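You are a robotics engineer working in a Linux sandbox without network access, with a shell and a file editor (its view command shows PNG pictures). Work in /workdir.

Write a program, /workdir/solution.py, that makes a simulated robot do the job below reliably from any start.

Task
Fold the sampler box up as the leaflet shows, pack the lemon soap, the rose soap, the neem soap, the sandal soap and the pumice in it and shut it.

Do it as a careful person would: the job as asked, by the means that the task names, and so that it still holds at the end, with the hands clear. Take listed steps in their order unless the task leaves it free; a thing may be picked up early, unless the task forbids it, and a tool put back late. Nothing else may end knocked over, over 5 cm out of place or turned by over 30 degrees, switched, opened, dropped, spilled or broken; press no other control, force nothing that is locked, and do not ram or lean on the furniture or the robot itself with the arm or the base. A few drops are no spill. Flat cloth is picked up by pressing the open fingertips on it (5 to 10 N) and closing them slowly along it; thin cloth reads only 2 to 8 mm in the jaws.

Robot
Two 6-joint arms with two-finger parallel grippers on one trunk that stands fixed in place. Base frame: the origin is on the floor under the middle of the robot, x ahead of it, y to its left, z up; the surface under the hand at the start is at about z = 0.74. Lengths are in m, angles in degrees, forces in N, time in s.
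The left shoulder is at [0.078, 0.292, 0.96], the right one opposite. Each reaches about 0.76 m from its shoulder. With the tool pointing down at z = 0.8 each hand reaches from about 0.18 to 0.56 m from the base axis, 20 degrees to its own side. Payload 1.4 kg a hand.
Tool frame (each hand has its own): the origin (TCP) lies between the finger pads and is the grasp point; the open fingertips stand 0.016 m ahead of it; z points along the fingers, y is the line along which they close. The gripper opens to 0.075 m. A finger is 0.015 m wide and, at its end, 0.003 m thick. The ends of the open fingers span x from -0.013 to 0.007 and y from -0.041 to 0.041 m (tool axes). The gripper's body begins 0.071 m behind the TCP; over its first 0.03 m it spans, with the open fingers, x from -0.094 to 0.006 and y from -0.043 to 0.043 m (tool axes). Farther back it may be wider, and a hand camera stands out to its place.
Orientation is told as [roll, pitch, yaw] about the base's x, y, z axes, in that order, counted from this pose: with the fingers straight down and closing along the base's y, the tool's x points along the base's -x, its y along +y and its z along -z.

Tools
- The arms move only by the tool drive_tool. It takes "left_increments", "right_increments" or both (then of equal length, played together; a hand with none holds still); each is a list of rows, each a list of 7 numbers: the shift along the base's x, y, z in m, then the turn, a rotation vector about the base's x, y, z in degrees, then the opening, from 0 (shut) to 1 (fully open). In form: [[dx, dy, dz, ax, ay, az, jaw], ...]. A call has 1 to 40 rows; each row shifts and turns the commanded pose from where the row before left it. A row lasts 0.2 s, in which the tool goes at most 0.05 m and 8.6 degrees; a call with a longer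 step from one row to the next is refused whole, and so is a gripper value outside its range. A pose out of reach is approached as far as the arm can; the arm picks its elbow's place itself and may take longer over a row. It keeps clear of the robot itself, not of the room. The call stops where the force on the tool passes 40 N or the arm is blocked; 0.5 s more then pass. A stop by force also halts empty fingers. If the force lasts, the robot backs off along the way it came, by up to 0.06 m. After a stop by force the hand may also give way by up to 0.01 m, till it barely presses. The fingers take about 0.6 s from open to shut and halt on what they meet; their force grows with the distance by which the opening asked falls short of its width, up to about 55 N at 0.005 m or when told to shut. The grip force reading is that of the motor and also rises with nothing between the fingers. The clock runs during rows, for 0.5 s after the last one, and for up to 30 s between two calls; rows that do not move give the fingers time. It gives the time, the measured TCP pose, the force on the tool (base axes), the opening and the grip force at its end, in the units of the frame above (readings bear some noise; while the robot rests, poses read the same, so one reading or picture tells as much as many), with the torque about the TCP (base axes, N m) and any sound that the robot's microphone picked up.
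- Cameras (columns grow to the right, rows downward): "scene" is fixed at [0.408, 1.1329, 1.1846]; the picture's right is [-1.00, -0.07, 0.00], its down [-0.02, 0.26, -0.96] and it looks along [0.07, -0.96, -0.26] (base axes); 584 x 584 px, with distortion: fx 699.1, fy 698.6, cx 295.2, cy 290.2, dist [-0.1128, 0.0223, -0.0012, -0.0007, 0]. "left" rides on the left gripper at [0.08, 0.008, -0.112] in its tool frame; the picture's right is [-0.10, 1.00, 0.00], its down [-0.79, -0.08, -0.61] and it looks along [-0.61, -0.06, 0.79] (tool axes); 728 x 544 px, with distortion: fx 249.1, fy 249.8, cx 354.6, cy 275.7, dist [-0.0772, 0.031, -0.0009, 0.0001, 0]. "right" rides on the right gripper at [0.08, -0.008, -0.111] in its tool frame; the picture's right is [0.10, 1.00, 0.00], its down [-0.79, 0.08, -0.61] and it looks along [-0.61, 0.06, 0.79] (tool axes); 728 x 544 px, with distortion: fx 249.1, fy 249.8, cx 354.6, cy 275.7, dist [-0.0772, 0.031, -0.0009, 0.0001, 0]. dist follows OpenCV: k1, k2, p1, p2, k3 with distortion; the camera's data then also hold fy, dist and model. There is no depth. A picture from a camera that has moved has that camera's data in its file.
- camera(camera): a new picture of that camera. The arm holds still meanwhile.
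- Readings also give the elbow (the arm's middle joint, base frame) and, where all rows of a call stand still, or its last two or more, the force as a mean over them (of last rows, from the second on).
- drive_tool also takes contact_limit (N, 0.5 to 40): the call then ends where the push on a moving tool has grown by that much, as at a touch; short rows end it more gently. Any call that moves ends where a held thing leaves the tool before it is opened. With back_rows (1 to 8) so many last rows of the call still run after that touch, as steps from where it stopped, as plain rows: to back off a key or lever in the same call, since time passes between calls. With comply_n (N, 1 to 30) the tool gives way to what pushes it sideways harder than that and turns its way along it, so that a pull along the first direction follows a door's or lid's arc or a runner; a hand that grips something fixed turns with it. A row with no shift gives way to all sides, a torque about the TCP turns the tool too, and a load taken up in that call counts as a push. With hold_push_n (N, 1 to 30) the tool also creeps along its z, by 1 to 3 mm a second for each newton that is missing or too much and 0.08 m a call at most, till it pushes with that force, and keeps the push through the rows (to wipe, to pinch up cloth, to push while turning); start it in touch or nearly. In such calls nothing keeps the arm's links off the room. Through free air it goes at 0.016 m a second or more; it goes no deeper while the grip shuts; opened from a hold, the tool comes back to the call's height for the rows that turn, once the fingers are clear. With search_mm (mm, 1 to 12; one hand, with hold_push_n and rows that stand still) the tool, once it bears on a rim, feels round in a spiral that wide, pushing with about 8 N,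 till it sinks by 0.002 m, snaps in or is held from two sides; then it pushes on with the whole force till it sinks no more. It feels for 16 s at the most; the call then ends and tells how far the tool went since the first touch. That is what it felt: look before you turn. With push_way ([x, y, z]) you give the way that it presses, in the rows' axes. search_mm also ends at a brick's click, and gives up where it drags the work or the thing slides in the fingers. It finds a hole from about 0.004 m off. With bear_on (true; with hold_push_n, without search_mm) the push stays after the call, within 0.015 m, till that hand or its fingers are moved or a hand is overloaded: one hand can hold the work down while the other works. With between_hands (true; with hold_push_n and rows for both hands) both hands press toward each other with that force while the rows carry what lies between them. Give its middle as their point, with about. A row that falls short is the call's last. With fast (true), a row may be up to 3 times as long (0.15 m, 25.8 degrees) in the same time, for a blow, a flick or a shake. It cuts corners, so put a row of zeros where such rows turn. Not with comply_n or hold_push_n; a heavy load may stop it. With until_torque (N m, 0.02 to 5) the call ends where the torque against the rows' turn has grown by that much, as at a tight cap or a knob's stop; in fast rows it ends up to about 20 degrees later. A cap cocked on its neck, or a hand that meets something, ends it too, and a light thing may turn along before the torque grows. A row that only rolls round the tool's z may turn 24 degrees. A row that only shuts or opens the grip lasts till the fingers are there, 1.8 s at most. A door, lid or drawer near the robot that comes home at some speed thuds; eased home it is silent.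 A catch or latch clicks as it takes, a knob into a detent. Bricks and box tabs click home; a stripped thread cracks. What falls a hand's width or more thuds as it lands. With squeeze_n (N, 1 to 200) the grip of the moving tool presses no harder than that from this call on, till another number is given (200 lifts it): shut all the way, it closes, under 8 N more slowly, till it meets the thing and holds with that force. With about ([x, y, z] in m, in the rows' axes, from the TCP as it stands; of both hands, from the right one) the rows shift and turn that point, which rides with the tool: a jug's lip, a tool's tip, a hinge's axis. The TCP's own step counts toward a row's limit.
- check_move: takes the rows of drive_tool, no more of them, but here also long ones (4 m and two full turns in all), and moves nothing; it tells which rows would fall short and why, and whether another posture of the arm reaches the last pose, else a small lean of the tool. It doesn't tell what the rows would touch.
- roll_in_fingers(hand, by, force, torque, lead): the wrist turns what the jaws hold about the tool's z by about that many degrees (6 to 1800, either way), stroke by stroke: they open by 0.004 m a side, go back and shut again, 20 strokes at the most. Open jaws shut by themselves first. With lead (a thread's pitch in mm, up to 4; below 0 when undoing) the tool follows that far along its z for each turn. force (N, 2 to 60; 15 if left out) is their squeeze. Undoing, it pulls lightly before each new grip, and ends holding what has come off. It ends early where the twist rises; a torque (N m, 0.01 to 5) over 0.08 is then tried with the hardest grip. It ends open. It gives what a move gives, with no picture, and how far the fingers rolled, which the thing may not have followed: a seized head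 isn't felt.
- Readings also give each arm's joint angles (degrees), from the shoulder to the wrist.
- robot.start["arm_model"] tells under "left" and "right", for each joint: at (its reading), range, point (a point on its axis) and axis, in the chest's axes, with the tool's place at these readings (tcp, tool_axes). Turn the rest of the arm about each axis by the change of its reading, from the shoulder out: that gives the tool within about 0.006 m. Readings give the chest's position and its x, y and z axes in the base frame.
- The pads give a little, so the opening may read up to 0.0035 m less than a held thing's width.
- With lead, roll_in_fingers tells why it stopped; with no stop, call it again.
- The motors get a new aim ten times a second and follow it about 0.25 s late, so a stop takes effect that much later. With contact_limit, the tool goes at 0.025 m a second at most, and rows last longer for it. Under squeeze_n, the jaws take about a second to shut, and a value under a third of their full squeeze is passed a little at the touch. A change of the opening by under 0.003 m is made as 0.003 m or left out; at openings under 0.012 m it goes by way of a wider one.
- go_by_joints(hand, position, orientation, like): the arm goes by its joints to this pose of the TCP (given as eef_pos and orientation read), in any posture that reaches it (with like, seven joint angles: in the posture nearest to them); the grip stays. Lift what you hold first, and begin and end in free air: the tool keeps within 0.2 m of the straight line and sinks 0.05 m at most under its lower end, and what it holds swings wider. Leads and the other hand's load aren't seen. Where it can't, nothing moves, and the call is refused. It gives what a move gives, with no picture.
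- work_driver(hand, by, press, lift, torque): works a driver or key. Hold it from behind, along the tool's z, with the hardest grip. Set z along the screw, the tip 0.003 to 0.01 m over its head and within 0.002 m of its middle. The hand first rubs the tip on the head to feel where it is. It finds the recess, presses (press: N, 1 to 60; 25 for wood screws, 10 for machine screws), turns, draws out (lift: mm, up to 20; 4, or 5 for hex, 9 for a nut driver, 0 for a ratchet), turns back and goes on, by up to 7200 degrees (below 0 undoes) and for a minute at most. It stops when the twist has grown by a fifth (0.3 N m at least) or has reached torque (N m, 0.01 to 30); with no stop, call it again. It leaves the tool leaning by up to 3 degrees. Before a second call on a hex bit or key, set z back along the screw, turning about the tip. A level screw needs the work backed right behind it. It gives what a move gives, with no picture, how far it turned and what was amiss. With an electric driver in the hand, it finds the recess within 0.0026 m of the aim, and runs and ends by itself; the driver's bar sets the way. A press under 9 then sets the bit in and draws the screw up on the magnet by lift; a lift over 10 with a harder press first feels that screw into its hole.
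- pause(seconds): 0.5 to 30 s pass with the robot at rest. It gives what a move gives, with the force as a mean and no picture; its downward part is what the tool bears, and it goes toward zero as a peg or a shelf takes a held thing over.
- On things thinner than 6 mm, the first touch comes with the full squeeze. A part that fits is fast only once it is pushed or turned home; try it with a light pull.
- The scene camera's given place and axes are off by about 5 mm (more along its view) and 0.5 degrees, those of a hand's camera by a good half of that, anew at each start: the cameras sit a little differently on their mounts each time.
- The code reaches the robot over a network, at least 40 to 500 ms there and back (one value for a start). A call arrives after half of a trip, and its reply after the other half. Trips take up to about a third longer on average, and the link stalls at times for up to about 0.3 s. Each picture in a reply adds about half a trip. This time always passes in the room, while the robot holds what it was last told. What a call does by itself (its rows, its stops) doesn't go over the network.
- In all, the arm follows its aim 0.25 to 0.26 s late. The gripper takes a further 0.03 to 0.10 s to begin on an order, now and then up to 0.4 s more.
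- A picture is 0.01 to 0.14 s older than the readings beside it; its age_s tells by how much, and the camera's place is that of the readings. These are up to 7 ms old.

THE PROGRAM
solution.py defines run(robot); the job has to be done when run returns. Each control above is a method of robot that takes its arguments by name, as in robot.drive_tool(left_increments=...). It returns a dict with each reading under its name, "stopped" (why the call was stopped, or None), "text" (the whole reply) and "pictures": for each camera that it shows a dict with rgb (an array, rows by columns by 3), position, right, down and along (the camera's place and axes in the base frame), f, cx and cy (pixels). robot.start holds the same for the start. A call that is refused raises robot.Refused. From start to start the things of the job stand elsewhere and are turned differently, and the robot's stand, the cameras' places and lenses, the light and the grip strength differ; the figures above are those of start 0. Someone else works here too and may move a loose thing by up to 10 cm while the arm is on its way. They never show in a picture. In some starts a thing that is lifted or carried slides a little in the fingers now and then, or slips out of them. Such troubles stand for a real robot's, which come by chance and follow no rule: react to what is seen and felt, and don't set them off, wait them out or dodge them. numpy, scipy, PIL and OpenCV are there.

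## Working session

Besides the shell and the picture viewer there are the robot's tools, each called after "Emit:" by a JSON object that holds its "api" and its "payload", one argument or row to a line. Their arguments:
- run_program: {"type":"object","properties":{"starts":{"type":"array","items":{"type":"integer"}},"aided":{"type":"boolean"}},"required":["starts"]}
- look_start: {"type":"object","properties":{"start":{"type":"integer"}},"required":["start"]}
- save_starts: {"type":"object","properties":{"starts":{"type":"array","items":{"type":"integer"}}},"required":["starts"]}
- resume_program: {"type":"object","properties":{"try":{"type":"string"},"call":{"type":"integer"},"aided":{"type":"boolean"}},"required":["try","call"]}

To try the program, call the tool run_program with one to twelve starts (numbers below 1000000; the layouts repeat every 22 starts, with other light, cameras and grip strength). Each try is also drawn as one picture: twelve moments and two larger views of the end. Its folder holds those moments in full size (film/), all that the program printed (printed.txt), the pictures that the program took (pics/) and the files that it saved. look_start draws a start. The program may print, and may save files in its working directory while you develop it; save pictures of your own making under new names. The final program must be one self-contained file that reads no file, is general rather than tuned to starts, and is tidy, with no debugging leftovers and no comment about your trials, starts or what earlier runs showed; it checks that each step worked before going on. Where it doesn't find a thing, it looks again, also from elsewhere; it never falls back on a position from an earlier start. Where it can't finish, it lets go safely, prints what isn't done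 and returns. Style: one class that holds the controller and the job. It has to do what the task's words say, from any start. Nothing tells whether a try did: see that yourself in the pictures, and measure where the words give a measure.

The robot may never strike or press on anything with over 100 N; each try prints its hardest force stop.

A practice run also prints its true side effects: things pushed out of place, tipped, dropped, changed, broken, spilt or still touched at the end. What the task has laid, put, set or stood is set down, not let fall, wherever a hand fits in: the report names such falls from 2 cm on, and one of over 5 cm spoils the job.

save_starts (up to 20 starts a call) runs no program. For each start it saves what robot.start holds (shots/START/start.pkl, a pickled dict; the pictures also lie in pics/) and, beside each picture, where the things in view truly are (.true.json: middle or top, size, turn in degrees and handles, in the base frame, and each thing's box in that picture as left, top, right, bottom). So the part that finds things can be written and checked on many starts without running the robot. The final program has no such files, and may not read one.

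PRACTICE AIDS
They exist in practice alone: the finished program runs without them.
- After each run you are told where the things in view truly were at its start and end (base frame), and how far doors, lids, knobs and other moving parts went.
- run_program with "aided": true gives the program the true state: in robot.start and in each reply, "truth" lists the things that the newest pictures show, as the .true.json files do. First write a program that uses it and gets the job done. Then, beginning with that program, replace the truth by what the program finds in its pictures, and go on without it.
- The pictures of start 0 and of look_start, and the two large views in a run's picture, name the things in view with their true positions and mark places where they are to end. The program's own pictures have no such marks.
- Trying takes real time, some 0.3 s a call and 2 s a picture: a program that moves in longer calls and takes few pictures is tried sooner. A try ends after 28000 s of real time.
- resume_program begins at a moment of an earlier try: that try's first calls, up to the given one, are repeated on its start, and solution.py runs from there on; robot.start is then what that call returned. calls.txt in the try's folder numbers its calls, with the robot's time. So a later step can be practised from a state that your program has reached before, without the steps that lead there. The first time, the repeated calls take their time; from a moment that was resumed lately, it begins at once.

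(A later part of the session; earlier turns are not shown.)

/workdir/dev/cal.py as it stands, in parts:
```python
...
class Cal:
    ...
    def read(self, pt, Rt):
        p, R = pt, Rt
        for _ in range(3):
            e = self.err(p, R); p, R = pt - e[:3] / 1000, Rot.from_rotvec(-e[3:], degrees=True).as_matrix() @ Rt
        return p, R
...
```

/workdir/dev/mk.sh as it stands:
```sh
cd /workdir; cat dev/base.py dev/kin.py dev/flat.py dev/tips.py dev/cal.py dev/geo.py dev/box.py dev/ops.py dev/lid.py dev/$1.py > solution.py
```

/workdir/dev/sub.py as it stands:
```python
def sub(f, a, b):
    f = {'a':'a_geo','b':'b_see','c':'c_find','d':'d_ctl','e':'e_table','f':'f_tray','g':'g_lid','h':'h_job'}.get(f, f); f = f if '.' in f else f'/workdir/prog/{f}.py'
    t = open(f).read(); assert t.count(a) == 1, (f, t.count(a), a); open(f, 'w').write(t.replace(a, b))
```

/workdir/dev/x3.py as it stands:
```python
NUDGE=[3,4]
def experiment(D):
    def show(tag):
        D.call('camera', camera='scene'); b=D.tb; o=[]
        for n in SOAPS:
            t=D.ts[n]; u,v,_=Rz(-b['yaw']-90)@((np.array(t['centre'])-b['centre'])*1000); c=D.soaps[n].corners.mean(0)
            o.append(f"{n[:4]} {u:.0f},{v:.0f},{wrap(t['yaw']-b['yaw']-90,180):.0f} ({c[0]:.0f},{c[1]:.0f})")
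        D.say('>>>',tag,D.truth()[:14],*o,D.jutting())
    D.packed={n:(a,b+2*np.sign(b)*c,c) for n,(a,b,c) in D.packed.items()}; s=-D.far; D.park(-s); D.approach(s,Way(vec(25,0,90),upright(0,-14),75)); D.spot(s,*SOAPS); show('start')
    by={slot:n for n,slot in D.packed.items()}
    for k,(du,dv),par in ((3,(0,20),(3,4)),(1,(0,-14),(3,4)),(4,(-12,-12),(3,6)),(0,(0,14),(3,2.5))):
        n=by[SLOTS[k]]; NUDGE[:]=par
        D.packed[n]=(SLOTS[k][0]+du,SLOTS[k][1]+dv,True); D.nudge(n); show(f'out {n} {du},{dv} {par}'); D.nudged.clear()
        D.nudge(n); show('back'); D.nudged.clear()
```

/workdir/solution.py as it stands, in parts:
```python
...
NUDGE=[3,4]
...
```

```bash
cd /workdir && cat mk.sh && grep -n "NUDGE" -r prog dev/x3.py && grep -n "def nudge" -A45 prog/e_table.py
```

```text
#!/bin/sh
# mk.sh            -> final solution.py
# mk.sh FILE [run call] -> development build with dev/FILE.py as the experiment
cd /workdir; cat prog/[a-y]_*.py > solution.py
if [ -n "$1" ]; then cat dev/harness.py dev/$1.py >> solution.py
  if [ -n "$2" ]; then echo "RESUME = ('$2', $3)" >> solution.py; else echo "RESUME = None" >> solution.py; fi
fi
python3 -m py_compile solution.py
prog/e_table.py:356:        self.drag_soap(s, on_top(pitch), unit(stroke), np.linalg.norm(stroke) + NUDGE[0], NUDGE[1])
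dev/x3.py:1:NUDGE=[3,4]
dev/x3.py:12:        n=by[SLOTS[k]]; NUDGE[:]=par
343:    def nudge(self, name):
344-        """Slides a packed soap back to its place in the box."""
345-        def on_top(pitch):
346-            R = upright(0, -pitch)
347-            return Way(vec(*middle[:2], self.soaps[name].size[2] + 3), R, 0, lowest_tip(R))
348-
349-        middle, box = self.soaps[name].corners.mean(0), box_solids(self.state)
350-        stroke = vec(*(self.packed[name][:2] - middle[:2]), 0)
351-        s, pitch = max(product(SIDES, (5, 14, 22)), key=lambda how: self.ease(how[0], on_top(how[1]), box[1:]))
352-        above = shifted(on_top(pitch), 25 - middle[0], 0, 65)._replace(jaw=75)
353-        self.nudged[name] += 1
354-        self.park(-s)
355-        self.approach(s, above)
356-        self.drag_soap(s, on_top(pitch), unit(stroke), np.linalg.norm(stroke) + NUDGE[0], NUDGE[1])
357-        self.move({s: [above]})
358-        self.doubt(2, 1)
359-        self.spot(s, *self.packed)
360-
361-    def pack_next(self):
362-        """Packs the soap that is easiest to pack, or else lays one where it will be easy."""
363-        def in_slot(grip, slot):
364-            place = self.origin + self.axes @ vec(*slot[:2], 3 + self.soaps[grip.name].place[2])
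365-            return self.at_soap(grip, place, self.state[5], 4)
366-
367-        def merit(grip, slot):
368-            wings = [box[FOLDS.index(('wing', s))] for s in SIDES]
369-            ease = min(3, grip.ease, self.ease(grip.s, in_slot(grip, slot), ends + wings))
370-            return ease - 0.1 * grip.pitch + 2.5 * (abs(slot[1]) > 40)
371-
372-        if self.jutting():
373-            return self.nudge(self.jutting()[0])
374-        self.find_soaps()
375-        loose = [name for name in SOAPS if name not in self.packed]
376-        grips = [grip for name in loose for grip in self.grips(name) if grip.ease > 0]
377-        free, box = [slot for slot in SLOTS if slot not in self.packed.values()], box_solids(self.state)
378-        ends = [box[FOLDS.index(fold)] for fold in ('front', 'inner', 'back', 'lid', 'flap')]
379-        choices = [(grip, slot) for grip in grips for slot in free if slot[2] == grip.by_ends and grip.pitch < 35
380-                   and self.ease(grip.s, in_slot(grip, slot), ends) > 0]
381-        if choices:
382-            grip, slot = max(choices, key=lambda choice: merit(*choice))
383-            if self.pick(grip):
384-                self.put(grip, in_slot(grip, slot), True)
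385-        elif loose:
386-            name = max(grips).name if grips else loose[0]
387-            beside_box, off_beam = distance_to(footprint(box)) - 25, GRID[..., 0] - 295
388-            elsewhere = np.linalg.norm(GRID - self.soaps[name].place, axis=2)
```

```bash
cd /workdir; ls prog; wc -l prog/*
```

```text
a_geo.py
b_see.py
c_find.py
d_ctl.py
e_table.py
f_tray.py
g_lid.py
h_job.py
   321 prog/a_geo.py
   250 prog/b_see.py
   144 prog/c_find.py
   428 prog/d_ctl.py
   390 prog/e_table.py
   220 prog/f_tray.py
   222 prog/g_lid.py
    74 prog/h_job.py
  2049 total
```

```bash
cd /workdir && python3 - <<'E'
exec(open('/workdir/dev/sub.py').read())
sub('e',"np.linalg.norm(stroke) + NUDGE[0], NUDGE[1])","np.linalg.norm(stroke) + 2, 4)")
E
sh mk.sh; awk 'length>120' solution.py | wc -l; grep -n NUDGE solution.py; diff dev/final_v2.py solution.py; cat dev/mc2.py | head -60
```

```text
0
725c725
< SLOTS = [(25, 43, False), (25, -43, False), (25, 0, False), (-27, 31, True), (-27, -31, True)]
---
> SLOTS = [(25, 43, False), (25, -43, False), (25, 0, False), (-27, 33, True), (-27, -33, True)]
793c793
<         self.laid_aside, self.tackled, self.signs = Counter(), Counter(), []
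---
>         self.laid_aside, self.tackled, self.nudged, self.signs = Counter(), Counter(), Counter(), []
1294,1295c1294,1295
<     def spot(self, s, name):
<         """Notes where a new picture shows a soap, and whether that is in the box; or else where it may lie."""
---
>     def spot(self, s, name, *others):
>         """Looks for a soap in a new picture, and for others beside it. Gives that soap if it is seen."""
1299c1299,1303
<         found = [soap for soap in soaps_in(self.aimed(view), name)
---
>         return [self.note_soap(self.aimed(view), each) for each in (*others, name)][-1]
> 
>     def note_soap(self, view, name):
>         """Notes where a picture shows a soap, and whether that is in the box; or else where it may lie."""
>         found = [soap for soap in soaps_in(view, name)
1302,1311c1306,1317
<         if not found or not found[0].likely:
<             return None
<         soap = found[0]
<         self.soaps[name] = soap
<         u, v, _ = self.axes.T @ (soap.place - self.origin)
<         self.packed.pop(name, None)
<         if self.locked and abs(u) < 48 and abs(v) < 66:
<             free = set(SLOTS) - set(self.packed.values())
<             self.packed[name] = min(free, key=lambda slot: math.dist(slot[:2], (u, v)))
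<         return soap
---
>         for soap in found:
>             soap.corners = (soap_corners(soap) - self.origin) @ self.axes
>             u, v, _ = soap.corners.mean(0)
>             inside = self.locked and abs(u) < 48 and abs(v) < 66
>             if soap.likely or inside and name in self.packed and soap.whole and soap.match > 0.55:
>                 self.soaps[name] = soap
>                 self.packed.pop(name, None)
>                 if inside:
>                     free = set(SLOTS) - set(self.packed.values())
>                     self.packed[name] = min(free, key=lambda slot: math.dist(slot[:2], (u, v)))
>                 return soap
>         return None
1388c1394
<         if not self.spot(s, grip.name):
---
>         if not self.spot(s, grip.name, *(self.packed if in_box else ())):
1416a1423,1431
>     def drag_soap(self, s, way, ahead, length, force):
>         """Presses the shut fingertips on a soap's top at a way point, and draws it along."""
>         end = shifted(way, *(length * ahead))
>         self.rise(s, 0, 0)
>         self.move({s: [backed(way, 40), shifted(way, z=14)]})
>         self.move({s: [shifted(way, *(by * ahead))._replace(push=force * (pull * ahead - EZ))
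>                        for by, pull in ((0, 0), (min(5, length), 0.43), (length, 0.43))] + [end]}, step=8)
>         self.move({s: [shifted(end, z=20), backed(end, 75)._replace(jaw=75)]})
> 
1438,1445c1453,1454
<             way, stroke = on_top(*posture), self.free_spot(name, s, area)[0] - self.soaps[name].place * (1, 1, 0)
<             ahead, length = self.axes.T @ unit(stroke), np.clip(np.linalg.norm(stroke) + 10, 40, 90)
<             end = shifted(way, *(length * ahead))
<             self.rise(s, 0, 0)
<             self.move({s: [backed(way, 40), shifted(way, z=14)]})
<             self.move({s: [shifted(way, *(by * ahead))._replace(push=pull * ahead - 7 * EZ)
<                            for by, pull in ((0, 0), (5, 3), (length, 3))] + [end]}, step=8)
<             self.move({s: [shifted(end, z=20), backed(end, 75)._replace(jaw=75)]})
---
>             stroke = self.axes.T @ (self.free_spot(name, s, area)[0] - self.soaps[name].place * (1, 1, 0))
>             self.drag_soap(s, on_top(*posture), unit(stroke), np.clip(np.linalg.norm(stroke) + 10, 40, 90), 7)
1471a1481,1503
>     def jutting(self):
>         """The packed soaps that lie where a wing or the flap will come down."""
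>         return [name for name in self.packed if self.nudged[name] < 3
>                 and (np.abs(self.soaps[name].corners[:, 1]).max() > 67 or self.soaps[name].corners[:, 0].min() < -51)]
> 
>     def nudge(self, name):
>         """Slides a packed soap back to its place in the box."""
>         def on_top(pitch):
>             R = upright(0, -pitch)
>             return Way(vec(*middle[:2], self.soaps[name].size[2] + 3), R, 0, lowest_tip(R))
> 
>         middle, box = self.soaps[name].corners.mean(0), box_solids(self.state)
>         stroke = vec(*(self.packed[name][:2] - middle[:2]), 0)
>         s, pitch = max(product(SIDES, (5, 14, 22)), key=lambda how: self.ease(how[0], on_top(how[1]), box[1:]))
>         above = shifted(on_top(pitch), 25 - middle[0], 0, 65)._replace(jaw=75)
>         self.nudged[name] += 1
>         self.park(-s)
>         self.approach(s, above)
>         self.drag_soap(s, on_top(pitch), unit(stroke), np.linalg.norm(stroke) + 2, 4)
>         self.move({s: [above]})
>         self.doubt(2, 1)
>         self.spot(s, *self.packed)
> 
1482a1515,1516
>         if self.jutting():
>             return self.nudge(self.jutting()[0])
1998c2032,2033
<         yield 'pack the soaps and the pumice', lambda: len(self.packed) == len(SOAPS), self.pack_next, 20
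---
>         yield ('pack the soaps and the pumice',
>                lambda: len(self.packed) == len(SOAPS) and not self.jutting(), self.pack_next, 28)
"""the last soap anywhere on the table, any last slot"""
src=open('/workdir/dev/mc.py').read().split("if __name__")[0]; exec(src)
def trial2(a):
    lay,f,seed=a; c=pickle.load(open(f,'rb')); B=Sim(Fake(c['reading']))
    B.__dict__.update({k:c[k] for k in ('state','spread','visited','soaps','clutter','near_edge','left_edge','origin','axes','work_y','far')}); B.rng=rng=np.random.default_rng(seed*100+lay); B.log=[]
    x=B.stage_x('lid',B.work_y)
    B.state[:20]=np.r_[x+rng.uniform(-28,15),B.work_y+rng.uniform(-15,15),0,0,0,rng.uniform(-6,6),90,81,99,rng.uniform(33,45),rng.uniform(12,32),58,90,90,90,100,90,90,90,100]; B.reframe(); B.locked=True
    names=list(SOAPS); last=names.pop(rng.integers(5)); slots=list(SLOTS); sl=slots.pop([0,1,2,3,3,4,4][rng.integers(7)]); B.packed=dict(zip(names,slots))
    others=distance_to(footprint(B.things(but=last)))
    while 1:
        p=vec(rng.uniform(190,660) if seed%2 else rng.uniform(200,380),rng.uniform(-450,380),9)
        if lookup(others,p)>40 and lookup(B.clutter,p)>34 and lookup(B.on_table(),p)>33 and abs(p[1]-B.state[1])>110: break
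    B.soaps[last].place=p; B.soaps[last].yaw=rng.uniform(-90,90); B.log.append(f'box {B.state[0]:.0f},{B.state[1]:.0f} slot {sl} at {p[0]:.0f},{p[1]:.0f},{B.soaps[last].yaw:.0f}')
    try:
        for k in range(9):
            if len(B.packed)==5: return lay,seed,k,B.log
            B.pack_next()
        return lay,seed,'PACK',B.log
    except RuntimeError as e: return lay,seed,repr(e),B.log
if __name__=='__main__':
    S=sources(); a,b=map(int,sys.argv[1:3])
    with Pool(os.cpu_count()) as P: R=P.map(trial2,[(l,f,s) for l,f in sorted(S.items()) for s in range(a,b)],1)
    print(Counter(r[2] for r in R))
    for r in R:
        if not isinstance(r[2],int) or r[2]>3 or any('!' in l for l in r[3]): print(*r[:3],' '.join(r[3][:5]))
```

```bash
cd /workdir && grep -n "self.packed\|self.soaps\[[a-z.]*\] *=\|self.soaps *=\|self.soaps\.\(pop\|update\)" solution.py; sed -n 1255,1400p solution.py
```

```text
792:        self.soaps, self.packed, self.held, self.missed = {}, {}, {}, Counter()
1029:            self.soaps.pop(self.held.pop(hand, None), None)
1049:        lying = self.soaps.keys() - self.packed.keys() - {but, *self.held.values()}
1173:                self.soaps[name] = max(agreed, key=lambda soap: soap.whole + soap.match - 0.1 * soap.blur)
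1310:            if soap.likely or inside and name in self.packed and soap.whole and soap.match > 0.55:
1311:                self.soaps[name] = soap
1312:                self.packed.pop(name, None)
1314:                    free = set(SLOTS) - set(self.packed.values())
1315:                    self.packed[name] = min(free, key=lambda slot: math.dist(slot[:2], (u, v)))
1394:        if not self.spot(s, grip.name, *(self.packed if in_box else ())):
1459:            if near not in self.packed and not self.spot(s, near):
1483:        return [name for name in self.packed if self.nudged[name] < 3
1493:        stroke = vec(*(self.packed[name][:2] - middle[:2]), 0)
1502:        self.spot(s, *self.packed)
1518:        loose = [name for name in SOAPS if name not in self.packed]
1520:        free, box = [slot for slot in SLOTS if slot not in self.packed.values()], box_solids(self.state)
1997:            self.soaps.pop(self.held.pop(s, None), None)
2033:               lambda: len(self.packed) == len(SOAPS) and not self.jutting(), self.pack_next, 28)
            s = max(SIDES, key=lambda s: self.angle('side', s) - 15 * s * self.far)
            off = np.r_[self.origin[:2] - (self.stage_x('walls', self.work_y), self.work_y), wrap(self.state[5])]
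            if (np.abs(off) < ((10, 15, 5) if self.folded(('side', s), 55) else (15, 22, 9))).all():
                return
            if self.folded(('side', s), 55):
                self.grip_side(s, 'walls', 0, 13)
                self.unpinch(s)
            else:
                self.drag_blank()
            if not (self.look(s) or self.look(0)):
                self.find_box()
        raise RuntimeError('the box does not slide to its place')

    # ------------------------------------------------------------ the soaps

    def radial(self, s, place, pitch, roll=0):
        """Tool axes that point away from a hand's shoulder, over a place of the table."""
        return Rz(math.degrees(math.atan2(place[1] - s * 300, place[0] - 60))) @ upright(0, -pitch, roll)

    def hover(self, place, height):
        """Takes the nearer hand to where its camera sees a place of the table. Gives that hand."""
        s = 1 if place[1] > 0 else -1
        shoulder = vec(60, s * 300, 0)
        out = vec(*place[:2], 0) - shoulder
        way = self.way_to(shoulder + unit(out) * np.clip(np.linalg.norm(out) - 30, 230, 420) + height * EZ,
                          self.radial(s, place, 20), 75)
        self.park(-s, place)
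        self.travel(s, way if self.ease(s, way, self.things()) > 3 else shifted(way, z=230 - height))
        return s

    def seek(self, name):
        """Looks for a soap with the scene camera, then with a hand from above, and from close by where it may lie."""
        for place in (None, (380, 170), (380, -200), (520, 30), (520, -30), (300, -400), (300, 340), None):
            if self.spot(self.hover(place, 210) if place else 0, name):
                return
            if any(self.spot(self.hover(sign, 110), name) for sign in self.signs[:2]):
                return
        raise RuntimeError(f'the {name} is not to be seen')

    def spot(self, s, name, *others):
        """Looks for a soap in a new picture, and for others beside it. Gives that soap if it is seen."""
        view = self.picture(s)
        if self.learn(view):
            self.reframe()
        return [self.note_soap(self.aimed(view), each) for each in (*others, name)][-1]

    def note_soap(self, view, name):
        """Notes where a picture shows a soap, and whether that is in the box; or else where it may lie."""
        found = [soap for soap in soaps_in(view, name)
                 if soap.match > (0.8 if lookup(self.clutter, soap.place) < 8 else 0.45)]
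        self.signs = [soap.place for soap in found]
        for soap in found:
            soap.corners = (soap_corners(soap) - self.origin) @ self.axes
            u, v, _ = soap.corners.mean(0)
            inside = self.locked and abs(u) < 48 and abs(v) < 66
            if soap.likely or inside and name in self.packed and soap.whole and soap.match > 0.55:
                self.soaps[name] = soap
                self.packed.pop(name, None)
                if inside:
                    free = set(SLOTS) - set(self.packed.values())
                    self.packed[name] = min(free, key=lambda slot: math.dist(slot[:2], (u, v)))
                return soap
        return None

    def at_soap(self, grip, place, yaw, slack=16):
        """The hand round a soap that lies at a place of the table."""
        size = self.soaps[grip.name].size
        return self.way_to(place + (size[2] / 2 - 7) * EZ, Rz(yaw) @ upright(0, -grip.pitch),
                           size[0 if grip.by_ends else 1] + slack, vec(-4, 0, 9))

    def ease(self, s, way, obstacles):
        """How easily a hand gets to a way point, by its reach and by what it has to keep clear of. Below 0: not."""
        p, R, _ = self.pose(s, way)
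        q, margin = inverse(s, p, R)
        if margin < 4:
            return margin - 24
        solids = self.arm(s, q, way.jaw)
        points = np.vstack(solids)
        aside = lookup(self.clutter, points[points[:, 2] < 48]).min(initial=12)
        beam = clearance(solids + arm_solids(s, q, p, R, way.jaw), [BEAM], 30)
        return min(margin - 4, clearance(solids, obstacles, 12) - 2, beam - 14, 0.7 * aside + 1,
                   np.vstack(solids[10:])[:, 2].min() - 22, 0.1 * (s * p[1] + 210))

    def grips(self, name, obstacles=None):
        """The ways to take a soap where it lies. A hand that has missed it there ranks lower."""
        def rated(grip):
            way = self.at_soap(grip, soap.place, grip.yaw)
            ease = min(self.ease(grip.s, shifted(way, z=z), obstacles) for z in (0, 40))
            return grip._replace(ease=ease - 5 * self.missed[name, grip.s])

        soap, obstacles = self.soaps[name], obstacles or self.things(but=name)
        return [rated(Grip(0, s, name, bool(k % 2), soap.yaw + 90 * k, pitch))
                for s in SIDES for k in range(4) for pitch in (5, 14, 22, 32, 40)]

    def pick(self, grip):
        """Looks at the soap from close by, takes it and lifts it a little. False if it isn't where it was seen."""
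        s, name, soap = grip.s, grip.name, self.soaps[grip.name]
        self.missed[name, s] += 1
        self.park(-s, soap.place)
        self.travel(s, backed(self.at_soap(grip, soap.place, grip.yaw), 60)._replace(jaw=75))
        seen = self.spot(s, name)
        if not seen:
            del self.soaps[name]
        if not seen or np.linalg.norm(seen.place - soap.place) > 20 or abs(wrap(seen.yaw - soap.yaw, 180)) > 20:
            self.missed[name, s] -= 1
            return False
        way = self.at_soap(grip, seen.place, grip.yaw + wrap(seen.yaw - soap.yaw, 180))
        self.move({s: [backed(way, 26), backed(way, 22)]})
        self.move({s: [way]}, step=10)
        self.move({s: [way._replace(jaw=0)]}, squeeze_n=18)
        if abs(self.width(s) - (way.jaw - 17.5)) > 5:
            raise RuntimeError(f'the fingers missed the {name}')
        self.held[s], self.missed[name, s] = name, 0
        self.rise(s, 32)
        return True

    def check_hold(self, s):
        if self.width(s) < 12:
            name = self.held.pop(s)
            del self.soaps[name]
            raise RuntimeError(f'the {name} has slipped out')

    def put(self, grip, way, in_box=False):
        """Carries the soap to a way point, sets it down and looks whether it lies there."""
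        s, shut = grip.s, way._replace(jaw=0)
        self.check_hold(s)
        self.travel(s, shifted(shut, z=62 if in_box else 32))
        if in_box:
            if not (self.look(s) or self.look(0)):
                raise RuntimeError('the box is not to be seen')
            self.travel(s, shifted(shut, z=58))
        self.check_hold(s)
        self.move({s: [shifted(shut, z=10)]}, step=20)
        self.move({s: [shifted(shut, z=-1)]}, step=5)
        del self.held[s]
        above = shifted(way, (25 - way.place[0]) * in_box, 0, 80)._replace(jaw=75)
        self.move({s: [way, way, shifted(way, z=25), shifted(way, z=70), above]}, squeeze_n=200)
        if in_box:
            self.expect_lid(self.angle('back'), self.angle('lid'), 3)
        if not self.spot(s, grip.name, *(self.packed if in_box else ())):
            del self.soaps[grip.name]

    def free_spot(self, name, s, area):
        """The nearest spot for a soap that a hand reaches well, clear of an area and of all else; and its cost."""
        others = distance_to(footprint(self.things(but=name)))
        room = np.min([self.clutter - 45, 3 * (self.on_table() - 36), others - 50, area - 38, GRID[..., 0] - 255], 0)
```

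```bash
cd /workdir && sed -n 1140,1200p solution.py; sed -n 1975,2050p solution.py
```

```text
        if not done():
            raise RuntimeError('a fold does not stay')


    # ------------------------------------------------------------ the table

    def find_box(self):
        """Finds the box with the scene camera, else with a hand's camera."""
        if not any(self.recover(self.picture(s), np.arange(-180, 180, 6)) for s in (0, *SIDES)):
            raise RuntimeError('the box is not to be seen')
        self.reframe()

    def survey(self):
        """Looks at the blank from several postures of each hand, which tells the arms' errors, and maps the table."""
        self.find_box()
        views = [self.look(s) for s in (*SIDES, 0)]
        middle = np.clip(self.origin, (340, -90, 0), (370, 90, 0))
        for s in sorted(SIDES, key=lambda s: s * self.read_pose(s)[0][1]):
            self.park(-s)
            for place, R in (((-20, s * 170, 210), upright(0, 5)), ((20, s * 110, 170), upright(0, -25)),
                             ((-10, s * 40, 80), upright(0, 5)), ((-20, s * 30, 130), upright(s * 5, -5, -s * 70)),
                             ((0, s * 40, 80), sideways(s, 38))):
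                self.travel(s, Goal(middle + place, R, 75))
                views.append(self.look(s))
        self.map_table([self.aimed(view) for view in views + [self.look(0)] if view])

    def map_table(self, views):
        """Finds the soaps, the table's near and left edges, and how far each spot is from other things."""
        for name in SOAPS:
            found = [soap for view in views for soap in soaps_in(view, name)[:1] if soap.likely]
            votes = [sum(b.match - 0.6 for b in found if np.linalg.norm(a.place - b.place) < 25) for a in found]
            agreed = [soap for soap, vote in zip(found, votes) if vote > 0.8 * max(votes)]
            if agreed:
                self.soaps[name] = max(agreed, key=lambda soap: soap.whole + soap.match - 0.1 * soap.blur)
        places = np.array([self.origin] + [soap.place for soap in self.soaps.values()])
        near, left = places[:, 0].min(), places[:, 1].max()
        self.near_edge = near - table_reach(views, vec(near, self.origin[1], 0), -EX)
        self.left_edge = left + table_reach(views, vec(self.near_edge + 240, left, 0), EY)
        bare = np.any([bare_table(view) for view in views], 0) | (distance_to(footprint(self.things())) < 19)
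        self.clutter = distance_to(~bare & (self.on_table() > 20))
        self.work_y = min(np.arange(-95, 96, 10.0), key=self.trouble_at)
        self.far = 1 if self.work_y < 0 else -1

    def on_table(self):
        """How far each spot of the map lies inside the table's edges."""
        return np.minimum(GRID[..., 0] - self.near_edge, self.left_edge - GRID[..., 1])

    def stage_x(self, stage, y):
        """How far out the box stands for a stage: clear of the robot, on the table, short of what stands behind it."""
        wanted, least, overhang = {'walls': (358, 350, 107), 'front': (398, 384, 102), 'lid': (378, 368, 100)}[stage]
        while wanted > least and lookup(self.clutter, vec(wanted, y, 0) + BLANK[BLANK[:, 0] > 200]).min() < 10:
            wanted -= 2
        return max(wanted, min(self.near_edge + overhang, 385 if stage == 'walls' else 440))

    def slid(self, x, y, shifted_by, turned_by):
        """The box's origin and axes at these shares of its shift and its turn to a place, lid away from the robot."""
        start, R = self.origin + 52 * self.axes[:, 0], Rz(wrap(self.state[5]) * (1 - turned_by))
        return start + shifted_by * (vec(x + 52, y, 0) - start) - 52 * R[:, 0], R

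    def off_work_area(self, y):
        """How far each spot of the map is from where the blank and the fingers will pass."""

    def press_lid(self):
        """Presses the lid's front edge down with two fingertips."""
        s, way = -self.far, Way(vec(-35, 0, 49), upright(), 60)
        self.park(-s)
        self.approach(s, shifted(way, z=90))
        self.expect('lid', 92, 6)
        self.move({s: [shifted(way, z=30), shifted(way, z=10), way._replace(push=-3 * EZ)]}, step=6)
        self.pause(3)
        self.move({s: [shifted(way, z=12)]}, step=3)
        self.rise(s, 80)
        self.inspect(s)

    # ------------------------------------------------------------ the job

    def let_go(self):
        """Sets down what the hands hold, opens them and draws them back."""
        for s in SIDES:
            goal = Goal(*self.read_pose(s), 0)
            with suppress(*self.mishaps):
                if self.held.get(s) and self.width(s) > 12:
                    self.move({s: [goal._replace(p=goal.p + (8 - self.tip(s)[2]) * EZ)]}, contact_limit=8)
            self.soaps.pop(self.held.pop(s, None), None)
            with suppress(*self.mishaps):
                if self.tip(s)[2] < 200 and np.abs(self.tip(s)[:2]).max() < 200 or self.tip(s)[2] < 60:
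                    self.unpinch(s, max(self.width(s) + 12, 25 * (self.width(s) > 1.2)))
        self.doubt(6, 3, 1)
        if self.locked:
            self.expect_lid(self.angle('back'), self.angle('lid'), 15)

    def achieve(self, what, done, act, tries=4):
        """Acts until a step is seen to be done, and tells whether it is."""
        for _ in range(tries):
            if done():
                return True
            try:
                act()
            except self.mishaps as trouble:
                print(f'Trouble while trying to {what}: {trouble}')
                self.let_go()
                with suppress(*self.mishaps):
                    self.inspect(-self.far)
        return done()

    def steps(self):
        """The job: for each step what it is, how to tell that it is done, and how to do it."""
        yield 'find the box', lambda: self.work_y is not None, self.survey
        yield 'make room', lambda: len(self.soaps) == len(SOAPS) and not self.ill_placed(), self.clear_way, 20
        for s in SIDES:
            yield f'fold the {HAND[s]} side up', lambda: self.folded(('side', s), 83), lambda: self.raise_side(s)
        for end in SIDES:
            for s in SIDES:
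                yield (f"fold the {HAND[s]} {'back' if end > 0 else 'front'} ear in",
                       lambda: self.folded(('ear', s, end), 78), lambda: self.fold_ear(s, end))
        yield 'crease the front wall', lambda: self.folded('front', 11), self.crease_front
        yield 'lock the front wall', lambda: self.locked, self.lock_front
        yield 'fold the lid', lambda: all(map(self.wing_in, SIDES)) and self.folded('flap', 40), self.fold_lid
        yield ('pack the soaps and the pumice',
               lambda: len(self.packed) == len(SOAPS) and not self.jutting(), self.pack_next, 28)
        yield 'shut the lid', lambda: self.lid_down(165), self.shut_lid
        yield 'press the lid home', lambda: self.lid_down(176), self.press_lid

    def work(self):
        steps = self.steps()
        for step in steps:
            if not self.achieve(*step):
                print('Not done:', '; '.join(what for what, *_ in (step, *steps)))
                break
        for s in SIDES:
            with suppress(*self.mishaps):
                self.park(s)


def run(robot):
    BoxFolder(robot).work()
```

```bash
cd /workdir && cp solution.py dev/final_v3.py && sed -n 1,40p dev/mc.py | cut -c1-200; python3 -m pyflakes solution.py 2>&1 | head
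```

```text
"""logic-only Monte Carlo of make room + packing"""
exec(open('/workdir/dev/off.py').read())
from multiprocessing import Pool
class Sim(BoxFolder):
    def park(s,*a): pass
    def travel(s,*a): pass
    def move(s,*a,**k): pass
    def rise(s,*a): pass
    def spot(s,h,name,*o):
        if getattr(s,'stroke',None) is not None and s.stroke[0]==name:
            s.stroke[2]+=1
            if s.stroke[2]==2: s.soaps[name].place=s.soaps[name].place+s.stroke[1]; s.stroke=None
        return s.soaps[name]
    def slide_soap(s,name,area):
        s.log.append('slide '+name[:4]); orig=s.free_spot
        def fs(n,h,a):
            r=orig(n,h,a); st=r[0]-s.soaps[n].place*(1,1,0); s.stroke[1]=unit(st)*(np.clip(np.linalg.norm(st)+10,40,90)-10); return r
        s.free_spot=fs; s.stroke=[name,0,0]
        try: BoxFolder.slide_soap(s,name,area)
        finally: del s.free_spot
    def pick(s,g): return True
    def put(s,g,way,in_box=False):
        soap=s.soaps[g.name]; p=s.origin+s.axes@way.place; R=s.axes@way.axes; yaw=math.degrees(math.atan2(R[1,1],R[0,1]))-90
        e=s.ease(g.s,way,s.things(but=g.name)); was=soap.place
        soap.place=vec(*(p[:2]+s.rng.normal(0,1.5,2)),9); soap.yaw=wrap(yaw+90*g.by_ends,180)
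        if in_box:
            u,v,_=way.place; s.packed[g.name]=min(set(SLOTS)-set(s.packed.values()),key=lambda sl:math.dist(sl[:2],(u,v))); s.log.append(g.name[:4].upper())
        else: s.log.append(f'{g.name[:4]}:{HAND[g.s][0]}{was[0]:.0f},{was[1]:.0f}>{p[0]:.0f},{p[1]:.0f},{soap.yaw:.0f}'+(f'!e{e:.0f}' if e<0 else ''))
def sources():
    out={}
    for d in sorted(glob.glob('/workdir/runs/*_start*')):
        n=int(os.path.basename(d)[:3]); st=int(d.split('start')[1])
        if n<92: continue
        for f in sorted(glob.glob(d+'/ck/*.pkl'),key=lambda f:int(os.path.basename(f)[:-4]))[:3]:
            if int(os.path.basename(f)[:-4])>80: continue
            try: c=pickle.load(open(f,'rb'))
            except Exception: continue
            if c.get('work_y') is not None and len(c['soaps'])==5 and not c['laid_aside']: out[st%22]=f; break
    return out
def trial(a):
python3.13: No module named pyflakes
```

Emit:
{"api": "run_program", "payload": {
  "starts": [154,155,156,157,158,159,160,161,162,163,164,165]
}}

```text
start 154: the program ran to its end; ended at 888 s after 446 calls; force stops 0; side effects: none; picture: runs/113_start154/film.png
truly, at the start (base frame, m): sampler box middle [0.43, -0.001, 0.741], turned -89.0 degrees; lemon soap middle [0.334, 0.196, 0.749], turned 147.0 degrees; sampler box inside top [0.432, -0.001, 0.743], turned -89.0 degrees; rose soap middle [0.461, -0.212, 0.749], turned -100.0 degrees; neem soap middle [0.627, 0.235, 0.749], turned 140.0 degrees; sandal soap middle [0.368, -0.192, 0.749], turned -151.0 degrees; pumice middle [0.493, 0.192, 0.749], turned -55.0 degrees; sampler box right front ear middle [0.34, -0.108, 0.741], turned to -0.0 degrees (shut 90.0, open 0.0); sampler box right side middle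 [0.431, -0.107, 0.741], turned to -0.0 degrees (shut 90.0, open 0.0); sampler box wall top middle [0.313, -0.002, 0.741], turned to -0.0 degrees (shut 90.0, open 0.0); sampler box front wall middle [0.341, -0.002, 0.741], turned to -0.0 degrees (shut 90.0, open 0.0); sampler box inner wall middle [0.285, -0.002, 0.741], turned to -0.0 degrees (shut 90.0, open 0.0); sampler box right back ear middle [0.52, -0.106, 0.741], turned to 0.0 degrees (shut 90.0, open 0.0); sampler box left front ear middle [0.339, 0.104, 0.741], turned to -0.0 degrees (shut 90.0, open 0.0); sampler box back wall middle [0.519, 0.0, 0.741], turned to -0.0 degrees (shut 90.0, open 0.0); sampler box left side middle [0.429, 0.105, 0.741], turned to -0.0 degrees (shut 90.0, open 0.0)
truly, at the end (base frame, m): sampler box middle [0.445, -0.041, 0.741], turned -60.0 degrees; lemon soap middle [0.447, 0.01, 0.752], turned -151.0 degrees; sampler box inside top [0.447, -0.041, 0.743], turned -60.0 degrees; rose soap middle [0.491, -0.065, 0.752], turned -151.0 degrees; neem soap middle [0.335, -0.02, 0.749], turned 115.0 degrees; sandal soap middle [0.467, -0.028, 0.752], turned -151.0 degrees; pumice middle [0.406, -0.023, 0.752], turned -60.0 degrees; sampler box wall top middle [0.392, -0.072, 0.791], turned to 81.1 degrees (shut 90.0, open 0.0); sampler box front wall middle [0.389, -0.074, 0.766], turned to 89.5 degrees (shut 90.0, open 0.0); sampler box inner wall middle [0.395, -0.07, 0.767], turned to 98.0 degrees (shut 90.0, open 0.0); red tray middle [0.402, -0.43, 0.754], turned -90.0 degrees; sampler box right side middle [0.486, -0.112, 0.766], turned to 90.7 degrees (shut 90.0, open 0.0); sampler box left side middle [0.404, 0.029, 0.766], turned to 89.7 degrees (shut 90.0, open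 0.0); sampler box right back ear middle [0.525, -0.057, 0.766], turned to 89.4 degrees (shut 90.0, open 0.0); bristle head middle [0.565, -0.375, 0.758], turned -90.0 degrees; sampler box left back ear middle [0.471, 0.036, 0.766], turned to 89.2 degrees (shut 90.0, open 0.0)
truly, parts that move: sampler box right front ear turns from 90 (shut) to 0 (open) degrees: -0 at the start, -53 to 150.1 on the way, 89.6 at the end; sampler box right side turns from 90 (shut) to 0 (open) degrees: -0 at the start, -0 to 153.1 on the way, 90.7 at the end; sampler box wall top turns from 90 (shut) to 0 (open) degrees: -0 at the start, -0 to 97.6 on the way, 81.1 at the end; sampler box front wall turns from 90 (shut) to 0 (open) degrees: -0 at the start, -0 to 90.3 on the way, 89.5 at the end; sampler box inner wall turns from 90 (shut) to 0 (open) degrees: -0 at the start, -0 to 110.8 on the way, 98 at the end; sampler box right back ear turns from 90 (shut) to 0 (open) degrees: 0 at the start, -53 to 153.8 on the way, 89.4 at the end; sampler box left front ear turns from 90 (shut) to 0 (open) degrees: -0 at the start, -49.1 to 151.3 on the way, 89.6 at the end; sampler box back wall turns from 90 (shut) to 0 (open) degrees: -0 at the start, -0.7 to 90.5 on the way, 13.2 at the end
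Trouble while trying to pack the soaps and the pumice: the fingers missed the neem soap
Trouble while trying to pack the soaps and the pumice: the fingers missed the neem soap
Trouble while trying to pack the soaps and the pumice: stopped in row 12 (left hand): the held thing left the tool; the commanded pose is now the measured one
Trouble while trying to shut the lid: the box has been moved
Trouble while trying to shut the lid: a place is out of reach
Trouble while trying to shut the lid: the box is not to be seen
Trouble while trying to shut the lid: the box is not to be seen
Not done: shut the lid; press the lid home

start 155: the program ran to its end; ended at 855 s after 436 calls; force stops 0; side effects: none; picture: runs/113_start155/film.png
truly, at the start (base frame, m): sampler box middle [0.415, -0.055, 0.741], turned -78.0 degrees; lemon soap middle [0.317, 0.212, 0.749], turned 87.0 degrees; sampler box inside top [0.417, -0.054, 0.743], turned -78.0 degrees; rose soap middle [0.315, -0.247, 0.749], turned 68.0 degrees; neem soap middle [0.5, 0.223, 0.749], turned -72.0 degrees; sandal soap middle [0.311, -0.318, 0.749], turned 17.0 degrees; pumice middle [0.428, 0.208, 0.749], turned -22.0 degrees; sampler box wall top middle [0.3, -0.078, 0.741], turned to -0.0 degrees (shut 90.0, open 0.0); sampler box inner wall middle [0.273, -0.084, 0.741], turned to -0.0 degrees (shut 90.0, open 0.0); sampler box front wall middle [0.328, -0.073, 0.741], turned to -0.0 degrees (shut 90.0, open 0.0); sampler box right front ear middle [0.348, -0.177, 0.741], turned to -0.0 degrees (shut 90.0, open 0.0); sampler box right side middle [0.436, -0.159, 0.741], turned to -0.0 degrees (shut 90.0, open 0.0); sampler box left front ear middle [0.305, 0.031, 0.741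], turned to -0.0 degrees (shut 90.0, open 0.0); sampler box left side middle [0.394, 0.049, 0.741], turned to -0.0 degrees (shut 90.0, open 0.0); sampler box back wall middle [0.503, -0.037, 0.741], turned to -0.0 degrees (shut 90.0, open 0.0); sampler box right back ear middle [0.523, -0.141, 0.741], turned to 0.0 degrees (shut 90.0, open 0.0)
truly, at the end (base frame, m): sampler box middle [0.377, -0.058, 0.741], turned -93.0 degrees; red tray middle [0.352, -0.48, 0.754], turned -90.0 degrees; sampler box right side middle [0.372, -0.139, 0.766], turned to 90.6 degrees (shut 90.0, open 0.0); sampler box right lid wing middle [0.376, -0.132, 0.775], turned to 99.8 degrees (shut 90.0, open 0.0); sampler box left side middle [0.381, 0.023, 0.766], turned to 90.2 degrees (shut 90.0, open 0.0); sampler box left lid wing middle [0.385, 0.015, 0.775], turned to 99.7 degrees (shut 90.0, open 0.0); sampler box right front ear middle [0.312, -0.107, 0.766], turned to 89.6 degrees (shut 90.0, open 0.0); bristle head middle [0.515, -0.425, 0.758], turned -90.0 degrees; sampler box wall top middle [0.315, -0.055, 0.791], turned to 86.3 degrees (shut 90.0, open 0.0); sampler box lid flap middle [0.324, -0.055, 0.775], turned to 88.7 degrees (shut 90.0, open 0.0); sampler box front wall middle [0.312, -0.055, 0.766], turned to 89.4 degrees (shut 90.0, open 0.0); sampler box inner wall middle [0.319, -0.055, 0.767], turned to 92.9 degrees (shut 90.0, open 0.0); sampler box lid middle [0.384, -0.059, 0.793], turned to 90.6 degrees (shut 90.0, open 0.0); drip dish middle [0.525, -0.53, 0.756], turned -90.0 degrees; drain grid middle [0.585, -0.345, 0.748], turned -90.0 degrees; sampler box back wall middle [0.442, -0.062, 0.766], turned to 87.3 degrees (shut 90.0, open 0.0)
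truly, parts that move: sampler box wall top turns from 90 (shut) to 0 (open) degrees: -0 at the start, -0 to 97.8 on the way, 86.3 at the end; sampler box inner wall turns from 90 (shut) to 0 (open) degrees: -0 at the start, -0 to 110.1 on the way, 92.9 at the end; sampler box front wall turns from 90 (shut) to 0 (open) degrees: -0 at the start, -0 to 90.5 on the way, 89.4 at the end; sampler box right front ear turns from 90 (shut) to 0 (open) degrees: -0 at the start, -55 to 153.5 on the way, 89.6 at the end; sampler box right side turns from 90 (shut) to 0 (open) degrees: -0 at the start, -0 to 153.6 on the way, 90.6 at the end; sampler box left front ear turns from 90 (shut) to 0 (open) degrees: -0 at the start, -53.1 to 150.6 on the way, 89.6 at the end; sampler box left side turns from 90 (shut) to 0 (open) degrees: -0 at the start, -0 to 153.1 on the way, 90.2 at the end; sampler box back wall turns from 90 (shut) to 0 (open) degrees: -0 at the start, -0.8 to 90.5 on the way, 87.3 at the end
Trouble while trying to shut the lid: the lid has slipped from the finger

start 156: the program ran to its end; ended at 922 s after 488 calls; force stops 0; side effects: none; picture: runs/113_start156/film.png
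truly, at the start (base frame, m): sampler box middle [0.464, -0.068, 0.741], turned 84.0 degrees; lemon soap middle [0.292, 0.175, 0.749], turned -82.0 degrees; sampler box inside top [0.462, -0.067, 0.743], turned 84.0 degrees; rose soap middle [0.388, -0.307, 0.749], turned 58.0 degrees; neem soap middle [0.218, 0.152, 0.749], turned 132.0 degrees; sandal soap middle [0.287, -0.242, 0.749], turned -108.0 degrees; pumice middle [0.385, 0.175, 0.749], turned 57.0 degrees; sampler box left back ear middle [0.364, -0.163, 0.741], turned to 0.0 degrees (shut 90.0, open 0.0); sampler box left lid wing middle [0.278, -0.143, 0.741], turned to 0.0 degrees (shut 90.0, open 0.0); sampler box left side middle [0.452, -0.173, 0.741], turned to -0.0 degrees (shut 90.0, open 0.0); sampler box right lid wing middle [0.299, 0.047, 0.741], turned to 0.0 degrees (shut 90.0, open 0.0); sampler box back wall middle [0.375, -0.058, 0.741], turned to -0.0 degrees (shut 90.0, open 0.0); sampler box lid middle [0.292, -0.048, 0.741], turned to -0.0 degrees (shut 90.0, open 0.0); sampler box right back ear middle [0.388, 0.048, 0.741], turned to 0.0 degrees (shut 90.0, open 0.0); sampler box lid flap middle [0.213, -0.04, 0.741], turned to 0.0 degrees (shut 90.0, open 0.0); sampler box left front ear middle [0.542, -0.183, 0.741], turned to -0.0 degrees (shut 90.0, open 0.0)
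truly, at the end (base frame, m): red tray middle [0.302, -0.53, 0.754], turned -90.0 degrees; sampler box left side middle [0.354, 0.01, 0.766], turned to 90.3 degrees (shut 90.0, open 0.0); bristle head middle [0.465, -0.475, 0.758], turned -90.0 degrees; sampler box left lid wing middle [0.358, 0.002, 0.773], turned to 99.6 degrees (shut 90.0, open 0.0); sampler box right side middle [0.36, -0.153, 0.766], turned to 90.3 degrees (shut 90.0, open 0.0); sampler box right lid wing middle [0.364, -0.145, 0.773], turned to 100.0 degrees (shut 90.0, open 0.0); drain grid middle [0.535, -0.395, 0.748], turned -90.0 degrees; sampler box wall top middle [0.296, -0.074, 0.791], turned to 81.8 degrees (shut 90.0, open 0.0); sampler box lid flap middle [0.304, -0.074, 0.771], turned to 87.4 degrees (shut 90.0, open 0.0); sampler box lid middle [0.364, -0.071, 0.791], turned to 92.2 degrees (shut 90.0, open 0.0); sampler box inner wall middle [0.299, -0.074, 0.767], turned to 97.3 degrees (shut 90.0, open 0.0); sampler box front wall middle [0.292, -0.074, 0.766], turned to 89.5 degrees (shut 90.0, open 0.0); drip dish middle [0.475, -0.58, 0.756], turned -90.0 degrees; soap chamber middle [0.555, -0.49, 0.759], turned -90.0 degrees; sampler box back wall middle [0.423, -0.069, 0.766], turned to 87.4 degrees (shut 90.0, open 0.0)
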